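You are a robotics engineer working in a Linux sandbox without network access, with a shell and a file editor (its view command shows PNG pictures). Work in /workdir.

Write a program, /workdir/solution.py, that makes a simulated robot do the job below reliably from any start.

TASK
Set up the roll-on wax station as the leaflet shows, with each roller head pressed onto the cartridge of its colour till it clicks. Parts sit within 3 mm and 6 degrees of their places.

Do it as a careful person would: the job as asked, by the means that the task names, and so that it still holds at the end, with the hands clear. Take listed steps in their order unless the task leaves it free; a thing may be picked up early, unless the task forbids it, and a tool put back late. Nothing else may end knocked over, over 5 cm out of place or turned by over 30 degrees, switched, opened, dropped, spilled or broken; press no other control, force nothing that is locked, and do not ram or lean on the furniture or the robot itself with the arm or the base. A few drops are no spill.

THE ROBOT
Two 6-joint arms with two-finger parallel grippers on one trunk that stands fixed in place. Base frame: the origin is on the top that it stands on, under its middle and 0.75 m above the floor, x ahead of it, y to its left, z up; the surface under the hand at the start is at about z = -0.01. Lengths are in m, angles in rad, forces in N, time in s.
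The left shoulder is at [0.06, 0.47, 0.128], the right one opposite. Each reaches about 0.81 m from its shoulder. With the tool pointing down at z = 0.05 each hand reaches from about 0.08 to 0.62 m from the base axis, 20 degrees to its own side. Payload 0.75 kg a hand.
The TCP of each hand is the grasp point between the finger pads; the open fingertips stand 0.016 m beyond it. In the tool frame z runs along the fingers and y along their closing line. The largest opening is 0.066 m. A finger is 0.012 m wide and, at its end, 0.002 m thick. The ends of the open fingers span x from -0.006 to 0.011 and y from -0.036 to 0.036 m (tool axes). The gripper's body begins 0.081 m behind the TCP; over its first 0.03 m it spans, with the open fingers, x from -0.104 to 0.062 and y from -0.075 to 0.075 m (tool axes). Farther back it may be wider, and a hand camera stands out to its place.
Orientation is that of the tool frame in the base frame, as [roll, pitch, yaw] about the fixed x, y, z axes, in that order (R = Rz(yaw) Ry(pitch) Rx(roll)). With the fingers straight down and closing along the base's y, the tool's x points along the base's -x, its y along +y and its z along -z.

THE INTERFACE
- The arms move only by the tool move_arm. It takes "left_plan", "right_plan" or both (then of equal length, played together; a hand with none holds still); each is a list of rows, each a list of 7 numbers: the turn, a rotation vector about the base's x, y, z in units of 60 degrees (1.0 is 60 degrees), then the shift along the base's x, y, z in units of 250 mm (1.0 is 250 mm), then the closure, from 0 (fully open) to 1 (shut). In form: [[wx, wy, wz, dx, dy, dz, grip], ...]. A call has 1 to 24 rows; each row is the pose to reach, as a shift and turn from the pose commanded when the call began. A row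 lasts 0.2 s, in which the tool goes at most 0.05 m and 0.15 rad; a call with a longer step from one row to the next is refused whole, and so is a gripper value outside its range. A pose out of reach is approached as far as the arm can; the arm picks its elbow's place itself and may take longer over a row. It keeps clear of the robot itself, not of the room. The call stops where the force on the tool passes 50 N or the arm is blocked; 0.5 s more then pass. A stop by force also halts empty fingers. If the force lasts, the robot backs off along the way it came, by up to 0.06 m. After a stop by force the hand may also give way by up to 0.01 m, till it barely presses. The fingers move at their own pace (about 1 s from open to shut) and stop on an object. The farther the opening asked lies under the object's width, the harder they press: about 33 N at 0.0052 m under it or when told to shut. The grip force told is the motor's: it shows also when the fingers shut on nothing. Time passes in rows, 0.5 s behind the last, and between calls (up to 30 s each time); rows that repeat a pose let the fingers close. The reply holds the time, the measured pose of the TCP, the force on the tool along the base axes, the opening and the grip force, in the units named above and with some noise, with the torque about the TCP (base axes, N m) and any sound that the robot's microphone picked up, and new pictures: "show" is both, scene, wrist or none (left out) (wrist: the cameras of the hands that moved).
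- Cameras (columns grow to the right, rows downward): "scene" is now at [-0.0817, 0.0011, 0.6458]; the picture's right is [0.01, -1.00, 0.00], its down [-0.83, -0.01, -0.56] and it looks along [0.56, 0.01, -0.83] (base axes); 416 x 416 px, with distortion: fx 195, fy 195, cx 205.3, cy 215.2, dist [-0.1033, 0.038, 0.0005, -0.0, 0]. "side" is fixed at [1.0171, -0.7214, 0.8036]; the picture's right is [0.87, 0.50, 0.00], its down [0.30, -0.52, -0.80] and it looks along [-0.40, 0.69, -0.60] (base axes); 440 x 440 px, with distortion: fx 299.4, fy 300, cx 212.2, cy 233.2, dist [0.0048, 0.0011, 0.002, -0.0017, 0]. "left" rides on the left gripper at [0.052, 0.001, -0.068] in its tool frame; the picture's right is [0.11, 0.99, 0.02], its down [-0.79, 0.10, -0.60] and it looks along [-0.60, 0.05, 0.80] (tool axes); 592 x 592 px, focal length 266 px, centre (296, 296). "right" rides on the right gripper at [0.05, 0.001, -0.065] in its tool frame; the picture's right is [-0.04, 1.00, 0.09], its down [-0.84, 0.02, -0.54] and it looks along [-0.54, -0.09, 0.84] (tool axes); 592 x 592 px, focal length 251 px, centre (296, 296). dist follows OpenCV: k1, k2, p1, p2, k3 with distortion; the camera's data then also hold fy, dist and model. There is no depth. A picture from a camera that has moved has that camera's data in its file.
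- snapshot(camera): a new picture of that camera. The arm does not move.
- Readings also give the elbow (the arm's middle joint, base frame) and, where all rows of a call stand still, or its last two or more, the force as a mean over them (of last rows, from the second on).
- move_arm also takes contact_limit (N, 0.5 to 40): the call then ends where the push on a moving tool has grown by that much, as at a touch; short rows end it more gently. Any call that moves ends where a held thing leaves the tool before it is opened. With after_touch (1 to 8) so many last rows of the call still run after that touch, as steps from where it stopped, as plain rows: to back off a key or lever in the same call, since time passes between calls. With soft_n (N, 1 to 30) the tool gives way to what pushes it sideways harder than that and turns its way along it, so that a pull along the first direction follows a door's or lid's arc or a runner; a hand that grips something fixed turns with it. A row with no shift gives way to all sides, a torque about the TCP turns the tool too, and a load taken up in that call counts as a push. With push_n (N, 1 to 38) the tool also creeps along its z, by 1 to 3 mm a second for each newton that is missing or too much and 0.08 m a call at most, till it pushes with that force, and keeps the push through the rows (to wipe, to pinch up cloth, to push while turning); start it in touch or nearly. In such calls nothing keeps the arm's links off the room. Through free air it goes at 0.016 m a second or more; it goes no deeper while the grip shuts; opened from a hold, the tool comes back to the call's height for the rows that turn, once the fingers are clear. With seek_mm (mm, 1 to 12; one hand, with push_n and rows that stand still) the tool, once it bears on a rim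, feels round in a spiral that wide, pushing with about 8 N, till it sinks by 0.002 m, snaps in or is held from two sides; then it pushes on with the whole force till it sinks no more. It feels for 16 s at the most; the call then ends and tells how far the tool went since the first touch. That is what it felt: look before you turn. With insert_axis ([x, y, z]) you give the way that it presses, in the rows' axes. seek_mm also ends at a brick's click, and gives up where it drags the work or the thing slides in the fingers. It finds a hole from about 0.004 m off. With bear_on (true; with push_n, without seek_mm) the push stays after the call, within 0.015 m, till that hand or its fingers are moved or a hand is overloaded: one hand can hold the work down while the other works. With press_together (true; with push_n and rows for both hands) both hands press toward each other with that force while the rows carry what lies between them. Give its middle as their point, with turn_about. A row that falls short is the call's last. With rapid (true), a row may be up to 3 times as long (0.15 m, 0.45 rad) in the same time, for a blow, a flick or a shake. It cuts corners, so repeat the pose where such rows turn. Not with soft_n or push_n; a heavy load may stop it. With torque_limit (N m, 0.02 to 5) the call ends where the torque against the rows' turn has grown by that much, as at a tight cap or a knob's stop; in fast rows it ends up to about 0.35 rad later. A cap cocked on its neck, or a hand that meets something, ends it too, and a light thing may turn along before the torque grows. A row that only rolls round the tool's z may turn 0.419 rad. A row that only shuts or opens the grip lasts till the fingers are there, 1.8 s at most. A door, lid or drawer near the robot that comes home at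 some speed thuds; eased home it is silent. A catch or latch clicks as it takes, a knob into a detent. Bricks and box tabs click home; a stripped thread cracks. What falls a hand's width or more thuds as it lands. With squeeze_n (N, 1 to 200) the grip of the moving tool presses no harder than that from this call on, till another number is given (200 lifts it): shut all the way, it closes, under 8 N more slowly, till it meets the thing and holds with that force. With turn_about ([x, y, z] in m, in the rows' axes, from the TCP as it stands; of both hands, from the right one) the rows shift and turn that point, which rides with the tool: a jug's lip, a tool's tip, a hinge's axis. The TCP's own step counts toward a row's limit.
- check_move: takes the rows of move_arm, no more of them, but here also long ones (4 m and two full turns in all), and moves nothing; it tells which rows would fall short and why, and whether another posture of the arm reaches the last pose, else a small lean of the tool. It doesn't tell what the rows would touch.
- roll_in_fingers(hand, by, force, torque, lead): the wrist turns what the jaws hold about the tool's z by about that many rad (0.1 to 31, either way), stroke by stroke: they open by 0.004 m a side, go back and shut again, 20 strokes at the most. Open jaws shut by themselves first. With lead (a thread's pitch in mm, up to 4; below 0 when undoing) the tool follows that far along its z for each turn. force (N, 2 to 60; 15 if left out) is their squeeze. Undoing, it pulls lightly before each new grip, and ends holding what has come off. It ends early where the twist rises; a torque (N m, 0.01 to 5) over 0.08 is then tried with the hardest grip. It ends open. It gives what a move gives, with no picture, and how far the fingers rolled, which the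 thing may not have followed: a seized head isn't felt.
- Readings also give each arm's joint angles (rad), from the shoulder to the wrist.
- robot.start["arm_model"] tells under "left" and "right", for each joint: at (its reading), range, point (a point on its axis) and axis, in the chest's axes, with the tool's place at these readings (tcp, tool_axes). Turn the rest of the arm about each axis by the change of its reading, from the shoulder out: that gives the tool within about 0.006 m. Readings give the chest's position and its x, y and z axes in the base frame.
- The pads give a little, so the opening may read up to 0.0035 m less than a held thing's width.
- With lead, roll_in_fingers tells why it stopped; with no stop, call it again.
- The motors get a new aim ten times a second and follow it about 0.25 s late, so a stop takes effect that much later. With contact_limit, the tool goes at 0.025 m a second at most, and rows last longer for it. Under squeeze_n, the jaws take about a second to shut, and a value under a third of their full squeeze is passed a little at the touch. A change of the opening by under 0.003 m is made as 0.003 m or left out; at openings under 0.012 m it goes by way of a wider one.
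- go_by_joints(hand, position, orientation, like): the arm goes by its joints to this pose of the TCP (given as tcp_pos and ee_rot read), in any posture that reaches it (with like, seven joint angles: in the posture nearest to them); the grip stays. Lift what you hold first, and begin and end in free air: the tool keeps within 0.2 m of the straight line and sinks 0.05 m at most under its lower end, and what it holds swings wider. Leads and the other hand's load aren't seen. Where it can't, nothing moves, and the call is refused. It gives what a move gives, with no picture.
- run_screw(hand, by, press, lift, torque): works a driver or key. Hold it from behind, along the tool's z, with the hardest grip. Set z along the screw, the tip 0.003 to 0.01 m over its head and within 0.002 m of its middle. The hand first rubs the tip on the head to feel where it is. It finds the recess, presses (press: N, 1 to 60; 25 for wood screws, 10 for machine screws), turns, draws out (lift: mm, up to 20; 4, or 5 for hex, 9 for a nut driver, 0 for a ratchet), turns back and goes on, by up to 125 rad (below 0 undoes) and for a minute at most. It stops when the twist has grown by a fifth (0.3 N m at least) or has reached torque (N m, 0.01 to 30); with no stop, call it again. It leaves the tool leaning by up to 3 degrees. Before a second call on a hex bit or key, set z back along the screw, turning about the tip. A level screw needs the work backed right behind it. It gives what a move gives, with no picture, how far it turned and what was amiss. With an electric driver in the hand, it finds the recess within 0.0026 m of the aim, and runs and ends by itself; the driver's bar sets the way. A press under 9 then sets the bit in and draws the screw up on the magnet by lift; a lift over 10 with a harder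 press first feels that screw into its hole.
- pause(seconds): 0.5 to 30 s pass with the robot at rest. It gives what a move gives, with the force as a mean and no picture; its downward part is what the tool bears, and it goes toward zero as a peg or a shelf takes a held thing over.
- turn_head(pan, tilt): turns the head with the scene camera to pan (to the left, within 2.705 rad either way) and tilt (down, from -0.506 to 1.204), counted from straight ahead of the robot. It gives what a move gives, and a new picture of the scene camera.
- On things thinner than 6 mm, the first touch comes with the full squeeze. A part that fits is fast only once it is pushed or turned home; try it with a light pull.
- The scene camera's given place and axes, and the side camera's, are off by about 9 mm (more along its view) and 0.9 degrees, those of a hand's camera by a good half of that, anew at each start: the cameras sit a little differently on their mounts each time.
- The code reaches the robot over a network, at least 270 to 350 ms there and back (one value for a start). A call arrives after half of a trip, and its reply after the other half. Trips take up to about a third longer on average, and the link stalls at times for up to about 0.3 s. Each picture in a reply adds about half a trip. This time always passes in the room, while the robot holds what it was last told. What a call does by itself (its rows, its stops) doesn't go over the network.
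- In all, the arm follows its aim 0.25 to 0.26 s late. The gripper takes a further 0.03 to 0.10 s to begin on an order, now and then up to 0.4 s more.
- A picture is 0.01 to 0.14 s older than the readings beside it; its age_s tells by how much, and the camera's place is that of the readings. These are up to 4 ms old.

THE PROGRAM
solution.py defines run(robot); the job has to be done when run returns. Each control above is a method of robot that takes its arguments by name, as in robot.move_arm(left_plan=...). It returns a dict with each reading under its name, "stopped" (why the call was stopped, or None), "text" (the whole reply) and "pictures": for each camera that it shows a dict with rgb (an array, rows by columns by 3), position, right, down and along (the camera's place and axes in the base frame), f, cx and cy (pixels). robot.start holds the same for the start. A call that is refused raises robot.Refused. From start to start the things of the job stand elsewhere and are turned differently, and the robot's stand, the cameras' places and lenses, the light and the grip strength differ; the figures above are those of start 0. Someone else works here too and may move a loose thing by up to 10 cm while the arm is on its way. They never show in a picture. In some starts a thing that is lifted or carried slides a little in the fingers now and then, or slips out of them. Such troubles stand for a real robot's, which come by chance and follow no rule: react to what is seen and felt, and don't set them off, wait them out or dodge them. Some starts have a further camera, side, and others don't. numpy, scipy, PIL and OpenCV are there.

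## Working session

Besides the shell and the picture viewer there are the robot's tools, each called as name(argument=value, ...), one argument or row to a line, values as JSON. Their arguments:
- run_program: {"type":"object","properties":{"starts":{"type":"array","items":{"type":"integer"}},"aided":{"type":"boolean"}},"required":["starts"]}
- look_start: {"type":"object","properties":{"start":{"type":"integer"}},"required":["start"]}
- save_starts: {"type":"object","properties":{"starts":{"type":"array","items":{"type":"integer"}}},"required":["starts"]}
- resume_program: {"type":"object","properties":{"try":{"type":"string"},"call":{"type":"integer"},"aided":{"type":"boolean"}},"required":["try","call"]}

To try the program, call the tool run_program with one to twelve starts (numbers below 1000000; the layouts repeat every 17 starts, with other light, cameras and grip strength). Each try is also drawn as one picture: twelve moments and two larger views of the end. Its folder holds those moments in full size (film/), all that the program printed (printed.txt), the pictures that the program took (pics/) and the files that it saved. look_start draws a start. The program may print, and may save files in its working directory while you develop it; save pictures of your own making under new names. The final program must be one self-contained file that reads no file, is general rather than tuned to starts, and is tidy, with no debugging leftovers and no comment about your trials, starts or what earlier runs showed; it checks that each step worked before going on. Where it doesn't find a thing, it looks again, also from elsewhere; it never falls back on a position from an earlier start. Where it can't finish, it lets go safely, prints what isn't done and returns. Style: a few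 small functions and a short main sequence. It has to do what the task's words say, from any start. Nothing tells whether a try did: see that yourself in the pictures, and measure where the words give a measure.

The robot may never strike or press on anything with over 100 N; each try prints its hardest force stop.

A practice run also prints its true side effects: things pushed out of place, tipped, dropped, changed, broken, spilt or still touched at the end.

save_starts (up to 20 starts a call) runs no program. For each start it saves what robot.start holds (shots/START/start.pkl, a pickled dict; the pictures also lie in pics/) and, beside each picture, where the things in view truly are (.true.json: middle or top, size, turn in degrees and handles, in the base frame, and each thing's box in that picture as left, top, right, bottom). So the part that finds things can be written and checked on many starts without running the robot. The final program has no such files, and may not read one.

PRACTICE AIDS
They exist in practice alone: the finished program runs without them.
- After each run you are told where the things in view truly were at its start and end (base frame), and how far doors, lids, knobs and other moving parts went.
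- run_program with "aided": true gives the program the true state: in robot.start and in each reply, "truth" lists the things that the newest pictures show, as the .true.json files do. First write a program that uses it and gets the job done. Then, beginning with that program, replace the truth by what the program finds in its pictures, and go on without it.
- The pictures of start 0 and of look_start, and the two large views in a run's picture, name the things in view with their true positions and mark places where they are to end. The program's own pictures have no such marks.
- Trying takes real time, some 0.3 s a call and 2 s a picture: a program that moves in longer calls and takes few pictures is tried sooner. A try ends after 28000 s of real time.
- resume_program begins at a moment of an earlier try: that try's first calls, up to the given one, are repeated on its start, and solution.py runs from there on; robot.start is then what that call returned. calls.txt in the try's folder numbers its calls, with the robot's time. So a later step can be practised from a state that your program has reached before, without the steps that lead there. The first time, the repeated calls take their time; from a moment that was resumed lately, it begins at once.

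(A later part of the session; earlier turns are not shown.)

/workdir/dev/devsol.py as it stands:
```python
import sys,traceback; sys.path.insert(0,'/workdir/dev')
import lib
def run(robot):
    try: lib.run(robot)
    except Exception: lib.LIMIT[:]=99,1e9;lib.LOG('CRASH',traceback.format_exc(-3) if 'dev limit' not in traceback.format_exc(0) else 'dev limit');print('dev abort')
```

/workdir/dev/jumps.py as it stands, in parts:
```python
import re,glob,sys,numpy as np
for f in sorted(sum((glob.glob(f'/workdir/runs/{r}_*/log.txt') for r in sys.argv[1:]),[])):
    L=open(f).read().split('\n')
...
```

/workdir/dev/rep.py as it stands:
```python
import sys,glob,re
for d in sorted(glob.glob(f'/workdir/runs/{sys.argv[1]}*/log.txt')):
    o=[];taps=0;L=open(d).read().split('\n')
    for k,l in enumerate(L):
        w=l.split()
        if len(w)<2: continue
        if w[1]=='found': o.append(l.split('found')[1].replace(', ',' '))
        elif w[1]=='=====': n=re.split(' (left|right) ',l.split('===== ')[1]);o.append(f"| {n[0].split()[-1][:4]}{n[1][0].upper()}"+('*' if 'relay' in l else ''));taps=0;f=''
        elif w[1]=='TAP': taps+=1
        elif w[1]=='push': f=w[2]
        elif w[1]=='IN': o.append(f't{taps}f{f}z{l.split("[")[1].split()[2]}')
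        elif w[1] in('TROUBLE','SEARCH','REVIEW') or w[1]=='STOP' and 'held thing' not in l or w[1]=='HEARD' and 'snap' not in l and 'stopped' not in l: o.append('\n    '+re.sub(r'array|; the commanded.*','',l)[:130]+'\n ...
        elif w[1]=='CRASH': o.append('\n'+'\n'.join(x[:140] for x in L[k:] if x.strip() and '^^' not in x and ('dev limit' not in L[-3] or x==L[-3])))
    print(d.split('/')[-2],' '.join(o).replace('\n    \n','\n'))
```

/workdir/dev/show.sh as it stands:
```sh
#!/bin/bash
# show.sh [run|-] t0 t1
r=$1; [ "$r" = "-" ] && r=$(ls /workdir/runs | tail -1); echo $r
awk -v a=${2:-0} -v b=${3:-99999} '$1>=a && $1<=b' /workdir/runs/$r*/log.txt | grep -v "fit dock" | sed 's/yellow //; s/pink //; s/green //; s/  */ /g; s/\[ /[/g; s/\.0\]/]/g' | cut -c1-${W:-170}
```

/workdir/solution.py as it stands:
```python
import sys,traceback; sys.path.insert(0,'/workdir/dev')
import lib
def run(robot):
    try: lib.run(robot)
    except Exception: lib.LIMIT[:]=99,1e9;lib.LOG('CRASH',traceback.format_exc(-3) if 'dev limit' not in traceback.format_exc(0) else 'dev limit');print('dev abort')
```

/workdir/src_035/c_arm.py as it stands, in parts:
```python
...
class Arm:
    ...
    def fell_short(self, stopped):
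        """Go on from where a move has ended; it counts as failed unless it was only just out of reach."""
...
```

View /workdir/v/m.png

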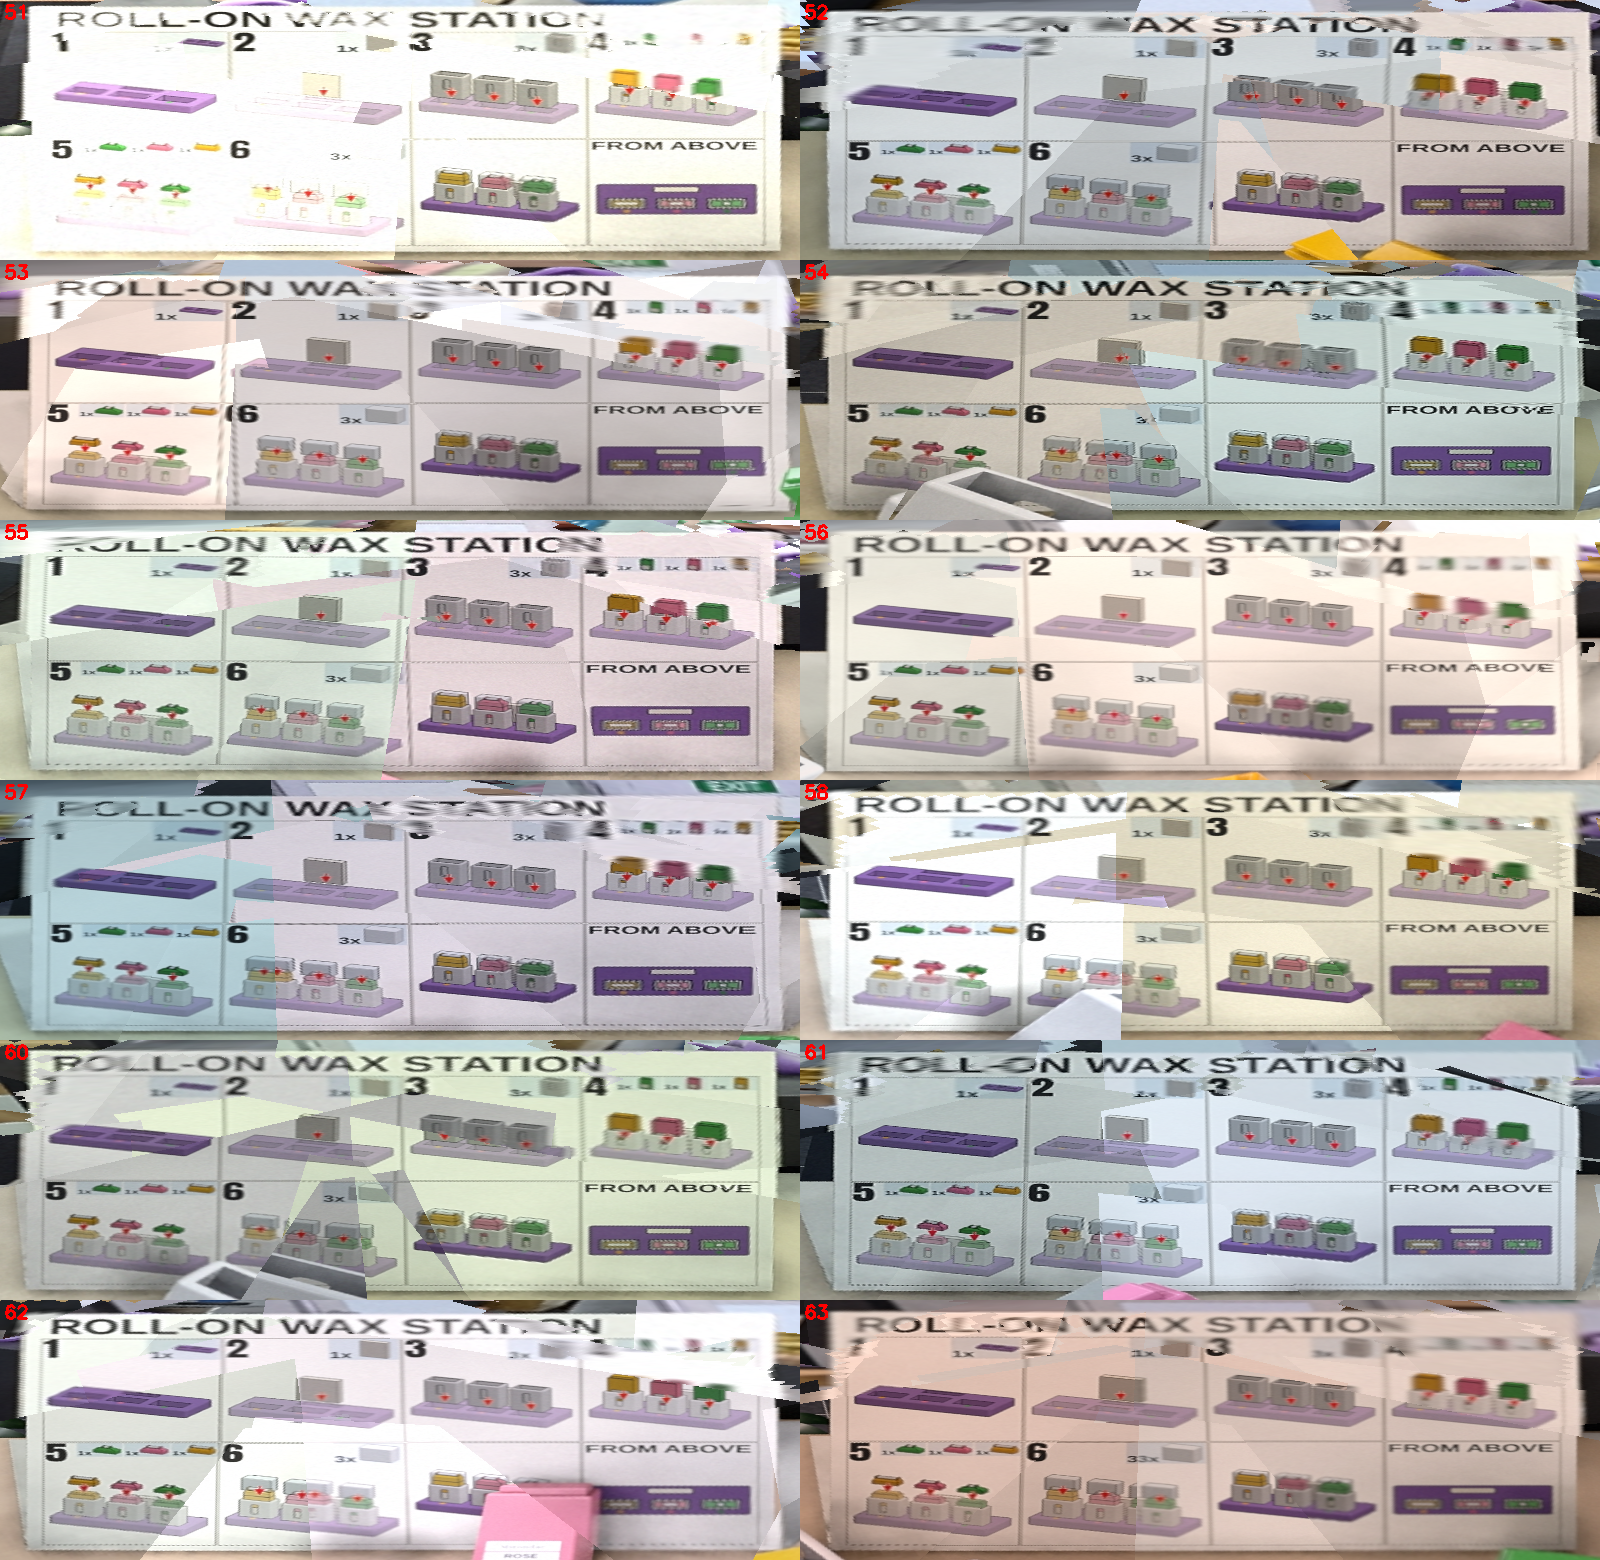

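run_program(
  starts=[64,65,66,67,68,69],
)

```text
start 64: the program ran to its end; ended at 1466 s after 720 calls; force stops 0; side effects: none; picture: runs/037_start64/film.png
truly, at the start (base frame, m): wax strip carton middle [0.298, 0.344, 0.055], turned 86.0 degrees; roll-on warmer middle [0.501, 0.377, 0.055], turned -110.0 degrees; honey wax cartridge middle [0.431, -0.345, 0.06], turned -39.0 degrees; roller cover middle [0.322, 0.247, 0.034], turned -114.0 degrees; roll-on warmer middle [0.393, 0.257, 0.055], turned 174.0 degrees; rose wax cartridge middle [0.458, 0.125, 0.06], turned -169.0 degrees; roller cover middle [0.247, 0.246, 0.034], turned -94.0 degrees; roll-on warmer middle [0.452, 0.051, 0.055], turned 101.0 degrees; aloe wax cartridge middle [0.333, -0.356, 0.06], turned -82.0 degrees; roller cover middle [0.223, -0.028, 0.034], turned 51.0 degrees; wide roller head middle [0.25, -0.433, 0.01], turned -19.0 degrees; medium roller head middle [0.282, -0.339, 0.023], turned 81.0 degrees; narrow roller head middle [0.29, -0.171, 0.023], turned 96.0 degrees; wax warmer dock middle [0.333, 0.007, 0.026], turned -94.0 degrees; wax kit board middle [0.333, 0.007, 0.01], turned -94.0 degrees; wax station leaflet middle [0.599, -0.009, 0.132], turned -93.0 degrees
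truly, at the end (base frame, m): wax strip carton middle [0.368, 0.005, 0.071], turned 86.0 degrees; roll-on warmer middle [0.317, 0.008, 0.071], turned 86.0 degrees; honey wax cartridge middle [0.323, 0.09, 0.091], turned 86.0 degrees; roller cover middle [0.317, 0.008, 0.146], turned -94.0 degrees; roll-on warmer middle [0.311, -0.074, 0.071], turned 86.0 degrees; rose wax cartridge middle [0.317, 0.008, 0.091], turned 86.0 degrees; roller cover middle [0.323, 0.09, 0.146], turned -94.0 degrees; roll-on warmer middle [0.323, 0.091, 0.071], turned 86.0 degrees; aloe wax cartridge middle [0.311, -0.074, 0.091], turned -94.0 degrees; roller cover middle [0.311, -0.074, 0.146], turned 86.0 degrees; wide roller head middle [0.323, 0.09, 0.153], turned 86.0 degrees; medium roller head middle [0.318, 0.008, 0.154], turned 86.0 degrees; narrow roller head middle [0.311, -0.074, 0.153], turned -93.0 degrees
The yellow cartridge: it has not come home in its place.
The wax station is set up.

start 65: the program ran to its end; ended at 1430 s after 699 calls; force stops 0; side effects: none; picture: runs/037_start65/film.png
truly, at the start (base frame, m): wax strip carton middle [0.321, 0.331, 0.052], turned 83.0 degrees; roll-on warmer middle [0.474, 0.284, 0.052], turned 131.0 degrees; honey wax cartridge middle [0.372, -0.487, 0.008], turned 156.0 degrees; roller cover middle [0.332, 0.229, 0.031], turned -87.0 degrees; roll-on warmer middle [0.394, 0.251, 0.052], turned -172.0 degrees; rose wax cartridge middle [0.446, -0.108, 0.056], turned -116.0 degrees; roller cover middle [0.266, 0.237, 0.031], turned -97.0 degrees; roll-on warmer middle [0.477, 0.04, 0.052], turned 82.0 degrees; aloe wax cartridge middle [0.43, -0.319, 0.056], turned -173.0 degrees; roller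 cover middle [0.241, 0.095, 0.031], turned 14.0 degrees; wide roller head middle [0.259, -0.257, 0.02], turned 83.0 degrees; medium roller head middle [0.275, -0.188, 0.02], turned 89.0 degrees; narrow roller head middle [0.262, -0.321, 0.02], turned -104.0 degrees; wax warmer dock middle [0.338, -0.002, 0.023], turned -97.0 degrees; wax kit board middle [0.338, -0.002, 0.007], turned -97.0 degrees; wax station leaflet middle [0.599, -0.105, 0.129], turned -97.0 degrees
truly, at the end (base frame, m): wax strip carton middle [0.371, -0.006, 0.067], turned 83.0 degrees; roll-on warmer middle [0.322, -0.001, 0.067], turned 83.0 degrees; honey wax cartridge middle [0.331, 0.081, 0.087], turned 83.0 degrees; roller cover middle [0.331, 0.081, 0.141], turned 83.0 degrees; roll-on warmer middle [0.313, -0.082, 0.067], turned 83.0 degrees; rose wax cartridge middle [0.322, -0.001, 0.087], turned -97.0 degrees; roller cover middle [0.321, -0.002, 0.141], turned 83.0 degrees; roll-on warmer middle [0.332, 0.08, 0.067], turned 83.0 degrees; aloe wax cartridge middle [0.312, -0.083, 0.087], turned -97.0 degrees; roller cover middle [0.312, -0.082, 0.141], turned 83.0 degrees; wide roller head middle [0.331, 0.081, 0.148], turned 83.0 degrees; medium roller head middle [0.322, -0.001, 0.148], turned 83.0 degrees; narrow roller head middle [0.312, -0.083, 0.148], turned 83.0 degrees
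The wax station is set up.

start 66: the program ran to its end; ended at 1309 s after 669 calls; force stops 0; side effects: none; picture: runs/037_start66/film.png
truly, at the start (base frame, m): wax strip carton middle [0.295, 0.264, 0.052], turned 87.0 degrees; roll-on warmer middle [0.416, 0.226, 0.052], turned 19.0 degrees; honey wax cartridge middle [0.431, -0.43, 0.056], turned 74.0 degrees; roller cover middle [0.319, 0.168, 0.031], turned -137.0 degrees; roll-on warmer middle [0.486, 0.283, 0.052], turned 129.0 degrees; rose wax cartridge middle [0.316, -0.418, 0.056], turned -139.0 degrees; roller cover middle [0.248, 0.168, 0.031], turned -93.0 degrees; roll-on warmer middle [0.45, 0.028, 0.052], turned -85.0 degrees; aloe wax cartridge middle [0.436, -0.177, 0.056], turned -115.0 degrees; roller cover middle [0.181, 0.029, 0.028], turned 152.0 degrees; wide roller head middle [0.285, -0.222, 0.02], turned -103.0 degrees; medium roller head middle [0.238, -0.496, 0.008], turned -17.0 degrees; narrow roller head middle [0.29, -0.313, 0.02], turned -97.0 degrees; wax warmer dock middle [0.335, -0.059, 0.024], turned -93.0 degrees; wax kit board middle [0.335, -0.059, 0.008], turned -93.0 degrees; wax station leaflet middle [0.603, -0.11, 0.13], turned -92.0 degrees
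truly, at the end (base frame, m): wax strip carton middle [0.368, -0.06, 0.066], turned 87.0 degrees; roll-on warmer middle [0.319, -0.059, 0.066], turned -93.0 degrees; honey wax cartridge middle [0.324, 0.021, 0.086], turned 87.0 degrees; roller cover middle [0.318, -0.059, 0.139], turned -93.0 degrees; roll-on warmer middle [0.323, 0.021, 0.066], turned 87.0 degrees; rose wax cartridge middle [0.319, -0.058, 0.086], turned -93.0 degrees; roller cover middle [0.323, 0.021, 0.139], turned -93.0 degrees; roll-on warmer middle [0.317, -0.138, 0.066], turned -93.0 degrees; aloe wax cartridge middle [0.317, -0.138, 0.086], turned -92.0 degrees; roller cover middle [0.316, -0.137, 0.139], turned 88.0 degrees; wide roller head middle [0.324, 0.021, 0.145], turned -92.0 degrees; medium roller head middle [0.319, -0.058, 0.145], turned 87.0 degrees; narrow roller head middle [0.317, -0.138, 0.145], turned -92.0 degrees
The wax station is set up.

start 67: the program ran to its end; ended at 1571 s after 732 calls; force stops 0; side effects: none; picture: runs/037_start67/film.png
truly, at the start (base frame, m): wax strip carton middle [0.244, 0.294, 0.05], turned 97.0 degrees; roll-on warmer middle [0.323, 0.271, 0.05], turned -113.0 degrees; honey wax cartridge middle [0.582, -0.272, 0.02], turned -173.0 degrees; roller cover middle [0.289, 0.211, 0.03], turned -54.0 degrees; roll-on warmer middle [0.431, 0.302, 0.05], turned -50.0 degrees; rose wax cartridge middle [0.469, -0.138, 0.055], turned 42.0 degrees; roller cover middle [0.215, 0.192, 0.03], turned -83.0 degrees; roll-on warmer middle [0.436, -0.011, 0.05], turned -75.0 degrees; aloe wax cartridge middle [0.456, -0.437, 0.047], turned -65.0 degrees; roller cover middle [0.215, 0.03, 0.03], turned -95.0 degrees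; wide roller head middle [0.328, -0.29, 0.019], turned 95.0 degrees; medium roller head middle [0.309, -0.464, 0.007], turned -14.0 degrees; narrow roller head middle [0.329, -0.184, 0.019], turned 110.0 degrees; wax warmer dock middle [0.338, -0.016, 0.022], turned -83.0 degrees; wax kit board middle [0.338, -0.016, 0.007], turned -83.0 degrees; wax station leaflet middle [0.603, 0.033, 0.129], turned -81.0 degrees
truly, at the end (base frame, m): wax strip carton middle [0.37, -0.012, 0.065], turned 97.0 degrees; roll-on warmer middle [0.323, -0.018, 0.065], turned -83.0 degrees; honey wax cartridge middle [0.313, 0.06, 0.084], turned 97.0 degrees; roller cover middle [0.323, -0.018, 0.137], turned -83.0 degrees; roll-on warmer middle [0.313, 0.061, 0.065], turned -83.0 degrees; rose wax cartridge middle [0.323, -0.018, 0.084], turned 97.0 degrees; roller cover middle [0.312, 0.06, 0.137], turned -83.0 degrees; roll-on warmer middle [0.332, -0.096, 0.065], turned -83.0 degrees; aloe wax cartridge middle [0.332, -0.097, 0.084], turned 97.0 degrees; roller cover middle [0.332, -0.097, 0.137], turned -83.0 degrees; wide roller head middle [0.313, 0.06, 0.143], turned 97.0 degrees; medium roller head middle [0.323, -0.018, 0.143], turned 97.0 degrees; narrow roller head middle [0.332, -0.097, 0.143], turned 97.0 degrees
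The pink head: it is no longer where it was seen.
The pink head: it is no longer where it was seen.
The wax station is set up.

start 68: the program ran to its end; ended at 1814 s after 1080 calls; force stops 0; side effects: none; picture: runs/037_start68/film.png
truly, at the start (base frame, m): wax strip carton middle [0.298, 0.307, 0.045], turned 95.0 degrees; roll-on warmer middle [0.399, 0.446, 0.038], turned 158.0 degrees; honey wax cartridge middle [0.521, -0.345, 0.05], turned 42.0 degrees; roller cover middle [0.347, 0.213, 0.024], turned 130.0 degrees; roll-on warmer middle [0.494, 0.251, 0.045], turned -163.0 degrees; rose wax cartridge middle [0.474, 0.105, 0.05], turned -60.0 degrees; roller cover middle [0.197, 0.35, 0.022], turned 127.0 degrees; roll-on warmer middle [0.482, 0.03, 0.045], turned 54.0 degrees; aloe wax cartridge middle [0.632, -0.393, 0.002], turned 99.0 degrees; roller cover middle [0.285, -0.002, 0.024], turned 7.0 degrees; wide roller head middle [0.329, -0.439, 0.001], turned -172.0 degrees; medium roller head middle [0.361, -0.357, 0.014], turned 95.0 degrees; narrow roller head middle [0.369, -0.194, 0.014], turned 78.0 degrees; wax warmer dock middle [0.381, -0.014, 0.017], turned -85.0 degrees
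truly, at the end (base frame, m): wax strip carton middle [0.412, -0.01, 0.06], turned 95.0 degrees; roll-on warmer middle [0.362, -0.014, 0.06], turned 95.0 degrees; honey wax cartridge middle [0.356, 0.067, 0.08], turned 95.0 degrees; roller cover middle [0.362, -0.015, 0.134], turned 95.0 degrees; roll-on warmer middle [0.37, -0.095, 0.06], turned 95.0 degrees; rose wax cartridge middle [0.362, -0.015, 0.08], turned -85.0 degrees; roller cover middle [0.356, 0.067, 0.134], turned -85.0 degrees; roll-on warmer middle [0.357, 0.067, 0.06], turned 95.0 degrees; aloe wax cartridge middle [0.369, -0.095, 0.08], turned -85.0 degrees; roller cover middle [0.369, -0.096, 0.134], turned 95.0 degrees; wide roller head middle [0.356, 0.067, 0.14], turned -85.0 degrees; medium roller head middle [0.362, -0.015, 0.14], turned -85.0 degrees; narrow roller head middle [0.369, -0.095, 0.14], turned 95.0 degrees
The green cartridge: the right arm stopped in row 9 (right hand): the held thing left the tool; the commanded pose is now the measured one.
The wax station is set up.

start 69: the program ran to its end; ended at 1589 s after 1006 calls; force stops 0; side effects: none; picture: runs/037_start69/film.png
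truly, at the start (base frame, m): wax strip carton middle [0.265, 0.322, 0.051], turned 95.0 degrees; roll-on warmer middle [0.448, 0.442, 0.044], turned 30.0 degrees; honey wax cartridge middle [0.481, -0.145, 0.056], turned 64.0 degrees; roller cover middle [0.308, 0.227, 0.03], turned 55.0 degrees; roll-on warmer middle [0.456, 0.341, 0.051], turned -30.0 degrees; rose wax cartridge middle [0.492, -0.293, 0.056], turned 21.0 degrees; roller cover middle [0.197, 0.383, 0.03], turned -100.0 degrees; roll-on warmer middle [0.424, 0.233, 0.051], turned -81.0 degrees; aloe wax cartridge middle [0.607, -0.356, 0.007], turned -96.0 degrees; roller cover middle [0.256, -0.009, 0.03], turned 120.0 degrees; wide roller head middle [0.336, -0.333, 0.019], turned 85.0 degrees; medium roller head middle [0.326, -0.268, 0.019], turned 95.0 degrees; narrow roller head middle [0.327, -0.191, 0.019], turned 99.0 degrees
truly, at the end (base frame, m): wax strip carton middle [0.383, 0.002, 0.067], turned 95.0 degrees; roll-on warmer middle [0.327, 0.08, 0.067], turned -85.0 degrees; honey wax cartridge middle [0.328, 0.079, 0.087], turned 95.0 degrees; roller cover middle [0.341, -0.084, 0.141], turned 94.0 degrees; roll-on warmer middle [0.334, -0.002, 0.067], turned -85.0 degrees; rose wax cartridge middle [0.334, -0.003, 0.087], turned 94.0 degrees; roller cover middle [0.335, -0.003, 0.141], turned 94.0 degrees; roll-on warmer middle [0.341, -0.084, 0.067], turned -85.0 degrees; aloe wax cartridge middle [0.341, -0.084, 0.087], turned -86.0 degrees; roller cover middle [0.328, 0.079, 0.141], turned 95.0 degrees; wide roller head middle [0.328, 0.079, 0.148], turned 95.0 degrees; medium roller head middle [0.334, -0.003, 0.147], turned -86.0 degrees; narrow roller head middle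 [0.341, -0.084, 0.147], turned 95.0 degrees
The yellow cartridge: the right arm stopped in row 6 (right hand): the held thing left the tool; the commanded pose is now the measured one.
The wax station is set up.
```

```bash
cd /workdir; python3 dev/rep.py 037 | cut -c1-330
```

```text
037_start64  [79 68 69 64 79 75 87 81 77 81 79 77 77] | cartL t1f4z-0.03 | warmL t2f11z1.1 | warmL t1f11z0.13 | warmL t1f7z0.65 | cartR t1f12z74.2 
    534 TROUBLE yellow cartridge it has not come home in its place
    | cartL t0f30z0.21 | cartL t1f45z0.82 | cartR t1f45z0.45 | headR* | headL* | headL t2f3z0.48 | headR t2f3z1.8 | headR t1f3z1.4 | coveR t1f5z0.25 | coveL t1f5z0.82 | coveL t1f5z-0.25
037_start65  [73 72 83 76 81 71 88 80 78 86 75 69 65] | cartL t1f4z0.21 | warmL t1f11z0.71 | warmL t1f11z0.35 | warmL t1f7z0.44 | cartR* | cartL* | cartL t1f23z0.56 | cartR t1f24z0.78 | cartR t1f19z0.09 | headR t3f19z1.1 | headR t3f27z1.5 | headR t3f23z0.98 | coveR t3f5z0.12 | coveL t6f5z0.2 | coveL t2f5z-0
037_start66  [80 67 80 68 77 70 85 85 81 81 76 73 69] | cartL t1f4z0.21 | warmR t1f7z0.21 | warmL t3f7z0.71 | warmL t1f12z0.76 | cartR t1f19z0.13 | cartR t1f13z0.59 | cartR t1f15z0.56 | headR t3f27z0.61 | headR* | headR* | headR t3f27z0.41 | headR t3f27z0.5 | coveR t1f5z0.05 | coveL t1f5z1.1 | coveL t2f5z0.71
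037_start67  [78 65 75 67 77 70 82 81 81 83 76 73 72] | cartL t1f4z-0.15 | warmR t1f7z0.56 | warmL t1f11z0.27 | warmL t1f7z0.45 | cartR* | cartR t1f15z-0.11 | cartR t1f9z0.42 | cartR t1f11z0.12 | headR t3f27z1.0 | headR* | headR* 
    970 TROUBLE pink head it is no longer where it was seen
    1029 SEARCH NEAR pink head [0.32 -0.31 0.02] (([0.32, -0.31, 0.02]), ([0.01, 1, 0.02]), 67)
    | headR* | headR 
    1114 TROUBLE pink head it is no longer where it was seen
    1167 SEARCH NEAR pink head [0.36 -0.37 0.02] (([0.36, -0.36, 0.02]), ([-0, 0, 1]), 74)
    | headR t3f23z0.89 | headR t3f23z0.85 | coveR t1f5z0.97 | coveL t2f5z0.51 | coveL t3f5z0.2
037_start68  [81 65 77 71 74 72 85 84 83 86 81 76 74] | cartL t1f4z0.18 | warmL t1f11z0.43 | warmL t1f7z0.46 | warmR t1f11z0.21 | cartR t2f45z0.45 | cartL t2f28z1.5 | cartR* | cartR* | cartR 
    841 TROUBLE green cartridge the right arm stopped in row 9 (right hand): the held thing left the tool
    902 SEARCH NEAR green cartridge [0.35 -0.11 0.2] (([0.33, -0.12, 0.05]), ([0.01, 0.38, 0.92]), 72)
    | cartR* | cartR t1f21z-0.05 | headR* | headL t3f23z0.69 | headR t3f27z1.2 | headR t3f31z1.1 | coveR t3f5z0.43 | coveL t4f5z0.52 | coveL t6f5z0.91
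037_start69  [75 67 78 70 83 70 84 82 78 85 78 77 75] | cartL t1f3z0.33 | warmL t1f11z0.35 | warmL t2f11z0.55 | warmL t1f7z0.94 | cartR 
    435 TROUBLE yellow cartridge the right arm stopped in row 6 (right hand): the held thing left the tool
    488 SEARCH NEAR yellow cartridge [0.48 -0.15 0.1] (([0.48, -0.15, 0.06]), ([0, -0.01, 1]), 82)
    | cartR* | cartL t1f11z0.53 | cartR t2f16z0.53 | cartR* | cartR* | cartR t1f11z1.1 | headR t3f19z1.5 | headR t3f27z1.2 | headR t3f31z1.2 | coveL t4f5z0.47 | coveL t3f5z0.62 | coveL t3f5z0.19
```

```bash
cd /workdir && W=130 dev/show.sh 037_start67 880 1170 | grep -v " over \[\|settled\|down \[.*\] \[.*\] \["; W=100 dev/show.sh 037_start64 620 700 | grep "push\|TAP"
```

```text
037_start67
900 fit head [-0.27 0.09 0.07 0 -0 0.24] 0.59 0.59 [57] #95
900 fit head [-0.02 -0.17 0.06 0.01 -0.01 0.52] 0.65 0.65 [56.0 57] #96
904 at grip [-0.28 0.52 0.25 -0.04 0.11 -0.04]
906 gripped 0.0475 0.048 21.3 [-0.59 0.66 -0.37 -0.04 0.11 -0.21]
908 hand head [0.07 0.17 -5.8 -0.01 -17.0 -0.17] 0.45 0.56 241 #97
914 hand head [-0.01 -0.14 -0.1 0.04 -0.17 -0.07] 0.69 0.69 121 #98
919 hand head [-0.07 -0.12 -0.03 0.05 -0.34 -0.08] 0.69 0.69 121 #99
922 put down [1 0.76 3.1 -0.26 -0.45 -0.03] [-3.5 -1.7 17.4]
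929 ===== head right relay [0.3 -0.32] lean 19 cost 16.0 width 0.048 tilt [30.4 58.9]
970 fit head [-1.3 2.0 -0.1 -0.02 -0.02 0.15] 0.41 0.44 [78] #100
970 TROUBLE head it is no longer where it was seen
1029 SEARCH NEAR head [0.32 -0.31 0.02] (array([0.32, -0.31, 0.02]), array([0.01, 1, 0.02]), 67)
1029 ===== head right relay [0.36 -0.36] lean 19 cost 15.0 width 0.048 tilt [35.0 35.2]
1073 fit head [0.47 -0.54 0.02 0.01 0.01 -0.08] 0.70 0.70 [62] #101
1073 fit head [0.1 0.21 0.37 0 0.02 -0.04] 0.70 0.70 [94.0 62] #102
1077 at grip [-0.19 0.36 0.41 0.34 -0.05 -0.13]
1079 gripped 0.0473 0.048 22.3 [-1.5 0.69 -0.68 0.16 0.24 0.04]
1081 hand head [0.2 -0.04 0.21 0.04 0.14 -0.02] 0.64 0.64 161 #103
1090 hand head [2.6 -0.15 -1.9 0.1 6.5 -0.16] 0.56 0.56 241 #104
1096 hand head [0.03 0.04 -0.19 0.07 0.01 -0.07] 0.63 0.63 161 #105
1099 put down [-1.1 1.3 -0.57 0.4 -0.02 -0.02] [-2.6 -1.6 7.9]
1105 ===== head right direct cost 3.0 width 0.022 tilt [6.0 5.9]
1114 fit head [-0.83 2.1 0.06 0.02 -0.01 -0.72] 0.22 0.36 [104] #106
1114 TROUBLE head it is no longer where it was seen
1167 SEARCH NEAR head [0.36 -0.37 0.02] (array([0.36, -0.36, 0.02]), array([-0, 0, 1]), 74)
1167 ===== head right direct cost 2.8 width 0.022 tilt [5.8 5.9]
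665 TAP cartridge 0 [0 0] [-0.53 -0.14 -4.5 0.22 -0.32 0.28] [4.4 -5.9 1.7] droop 0.0 0.022 33.1
667 push 3 [0.02 0.46 77.4 0.55 -0.55 -0.19] [0.8 -0.3 3.9] [0 0]
669 push 7 [0.22 0.35 77.1 0.27 -0.15 -0.37] [-1.4 2.9 7.1] [0.1 -0.17]
671 push 11 [-0.03 0.41 77.2 0.37 -0.2 -0.33] [1.6 -1.7 15.1] [0.1 -0.17]
672 push 15 [-0.08 0.34 77.3 0.44 -0.2 -0.3] [2.4 -1.2 17.4] [0.1 -0.17]
674 push 19 [-0.8 -0.12 77.1 0.37 -0.03 -0.33] [1.6 0.1 19.2] [0.1 -0.17]
676 push 23 [-3.2 -1.4 74.9 0.05 0.37 -0.31] [4.1 -4.3 26.4] [0.28 -0.36]
678 push 23 [-3.6 -1.5 73.6 -0.11 0.6 -0.36] [-0.1 2.4 24.8] [0.98 -1.7]
680 push 24 [-3.4 -1.2 72.8 -0.34 0.89 -0.38] [-2.0 6.1 21.9] [1.6 -3]
682 push 28 [-3.7 -1.4 66.9 -0.63 1.2 -0.19] [2.1 -3.2 28.2] [1.8 -3.7]
685 push 28 [-3.3 -0.84 59.8 -0.27 0.78 -0.28] [4.3 -2.7 27.6] [1.9 -4.2]
687 push 28 [-2.5 -0.4 49.7 -0.26 0.68 -0.18] [1.7 0.6 28] [2.0 -5]
689 push 28 [-2.5 -0.75 30.8 -0.51 0.93 -0.2] [0.5 2.4 26.9] [2.0 -5.2]
692 push 28 [-2.4 -0.42 10.7 -0.58 1.0 -0.09] [0.6 0 28.2] [2.0 -5.3]
694 push 28 [-2.1 -0.13 1.3 -0.57 0.87 0.05] [1.3 -1.1 28] [1.9 -5.3]
695 push 32 [-2.3 -0.38 0.27 -0.56 0.99 -0.06] [1.4 0.8 29] [1.8 -5.4]
697 push 36 [-2.7 -0.4 0.36 -0.56 1.1 -0.06] [2.0 -1.0 33.6] [1.8 -5.4]
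698 push 40 [-3.2 -0.74 -0.55 -0.56 1.1 -0.05] [4.2 -5.0 37.4] [1.7 -5.4]
700 push 44 [-3.8 -0.87 -1.4 -0.67 1.3 -0.02] [4.5 -3.5 37.7] [1.6 -5.7]
```

```bash
cd /workdir && grep -H "TROUBLE.*held thing left" runs/*/log.txt | sed 's/runs\///; s/\/log.txt//; s/the \(left\|right\) arm.*//' ; grep -h "=====" runs/*/log.txt | grep -v PRESS | sed 's/yellow //; s/pink //; s/green //' | awk '{print $3}' | sort | uniq -c
```

```text
018_start13:352 TROUBLE warmer 
018_start16:455 TROUBLE yellow cartridge 
018_start16:750 TROUBLE green cartridge 
019_start21:406 TROUBLE warmer 
019_start24:394 TROUBLE warmer 
019_start24:744 TROUBLE green cartridge 
021_start43:482 TROUBLE carton 
028_start49:1343 TROUBLE pink head 
037_start68:841 TROUBLE green cartridge 
037_start69:435 TROUBLE yellow cartridge 
     74 carton
    165 cartridge
    118 cover
    174 head
    144 warmer
```

```bash
cd /workdir && for r in 018_start13 018_start16 019_start21 019_start24 021_start43 028_start49 037_start68 037_start69; do grep -B3 "STOP.*held thing" runs/$r/log.txt | grep -v "^--" | sed 's/  */ /g; s/the held thing.*one//' | cut -c1-100 | tail -8 | grep "STOP\|gripped\|TAP"; done; cat >> dev/lib.py <<'E'
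def stress(p,kinds='warmer cartridge head cover',most=4):
    """dev only: let go of the part somewhere on its way"""
    rng=np.random.default_rng();left=[most];_play=Arm.play;LIMIT[:]=13,3600
    def play(arm,poses,**o):
        names=[sys._getframe(i).f_code.co_name for i in (1,2,3)]
        if arm.held and arm.held.kind in kinds and names[1]=='travel' and left[0] and rng.random()<p and len(poses)>3:
            left[0]-=1;k=rng.integers(1,len(poses));_play(arm,poses[:k])
            arm.opening=min(arm.width+.012,FULLY_OPEN);_play(arm,[arm.aim]*4);arm.opening=0;_play(arm,[arm.aim]*4)
            return arm.fell_short('DROPPED on purpose')
        return _play(arm,poses,**o)
    Arm.play=play
E
sed 's/try: lib.run(robot)/try: lib.stress(0.25);lib.run(robot)/' dev/devsol.py > dev/stresssol.py; cp dev/stresssol.py solution.py; cat dev/rep.py
```

```text
348 gripped 0.0357 0.0367 32.5 [0.35 1.1 -2.6 -0.01 0.19 0.06]
350 STOP stopped in row 7 (left hand):  [-2.9 2.1 -1.7] 0.0
452 gripped 0.0213 0.0222 25.1 [0.75 0.27 0.18 -0.06 -0.06 0.36]
454 STOP stopped in row 7 (right hand):  [0.1 -0.1 -0.5] 0.0
747 gripped 0.0215 0.0222 25.0 [0.09 0.49 -0.18 0.05 0.27 0.2]
749 STOP stopped in row 6 (right hand):  [0.4 -0.3 -1.5] 0.0
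397 gripped 0.036 0.0368 33.5 [0.7 0.16 0.02 0.07 -0.17 0.09]
405 STOP stopped in row 16 (left hand):  [-1.1 2.5 -1.5] 0.0
390 gripped 0.0369 0.0374 20.3 [-0.49 0.23 -1.4 0.02 0.09 -0.07]
392 STOP stopped in row 7 (left hand):  [0.5 0 -0.6] 0.0
737 gripped 0.0229 0.0236 21.2 [-0.23 1.6 -1.2 -0.03 -0.09 0.23]
743 STOP stopped in row 8 (right hand):  [1.6 -0.2 1.4] 0.0
481 STOP stopped in row 6 (left hand):  [1.5 -0.9 0.9] 0.0006
1342 STOP stopped in row 7 (right hand):  [0.3 1.0 0.6] 0.0144 [0.24 -0.13 0.05]
833 gripped 0.0223 0.0227 33.0 [-0.31 -0.1 -0.79 -0.04 0.18 -0.36]
840 STOP stopped in row 9 (right hand):  [1.1 1.2 -0.2] 0.0 [0.35 -0.1 0.25]
432 gripped 0.0222 0.0229 32.6 [0.67 -0.55 0.38 -0.05 -0.37 0.15]
434 STOP stopped in row 6 (right hand):  [0 0.1 -2.2] 0.0 [0.48 -0.15 0.15]
import sys,glob,re
for d in sorted(glob.glob(f'/workdir/runs/{sys.argv[1]}*/log.txt')):
    o=[];taps=0;L=open(d).read().split('\n')
    for k,l in enumerate(L):
        w=l.split()
        if len(w)<2: continue
        if w[1]=='found': o.append(l.split('found')[1].replace(', ',' '))
        elif w[1]=='=====': n=re.split(' (left|right) ',l.split('===== ')[1]);o.append(f"| {n[0].split()[-1][:4]}{n[1][0].upper()}"+('*' if 'relay' in l else ''));taps=0;f=''
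        elif w[1]=='TAP': taps+=1
        elif w[1]=='push': f=w[2]
        elif w[1]=='IN': o.append(f't{taps}f{f}z{l.split("[")[1].split()[2]}')
        elif w[1] in('TROUBLE','SEARCH','REVIEW') or w[1]=='STOP' and 'held thing' not in l or w[1]=='HEARD' and 'snap' not in l and 'stopped' not in l: o.append('\n    '+re.sub(r'array|; the commanded.*','',l)[:130]+'\n   ')
        elif w[1]=='CRASH': o.append('\n'+'\n'.join(x[:140] for x in L[k:] if x.strip() and '^^' not in x and ('dev limit' not in L[-3] or x==L[-3])))
    print(d.split('/')[-2],' '.join(o).replace('\n    \n','\n'))
```

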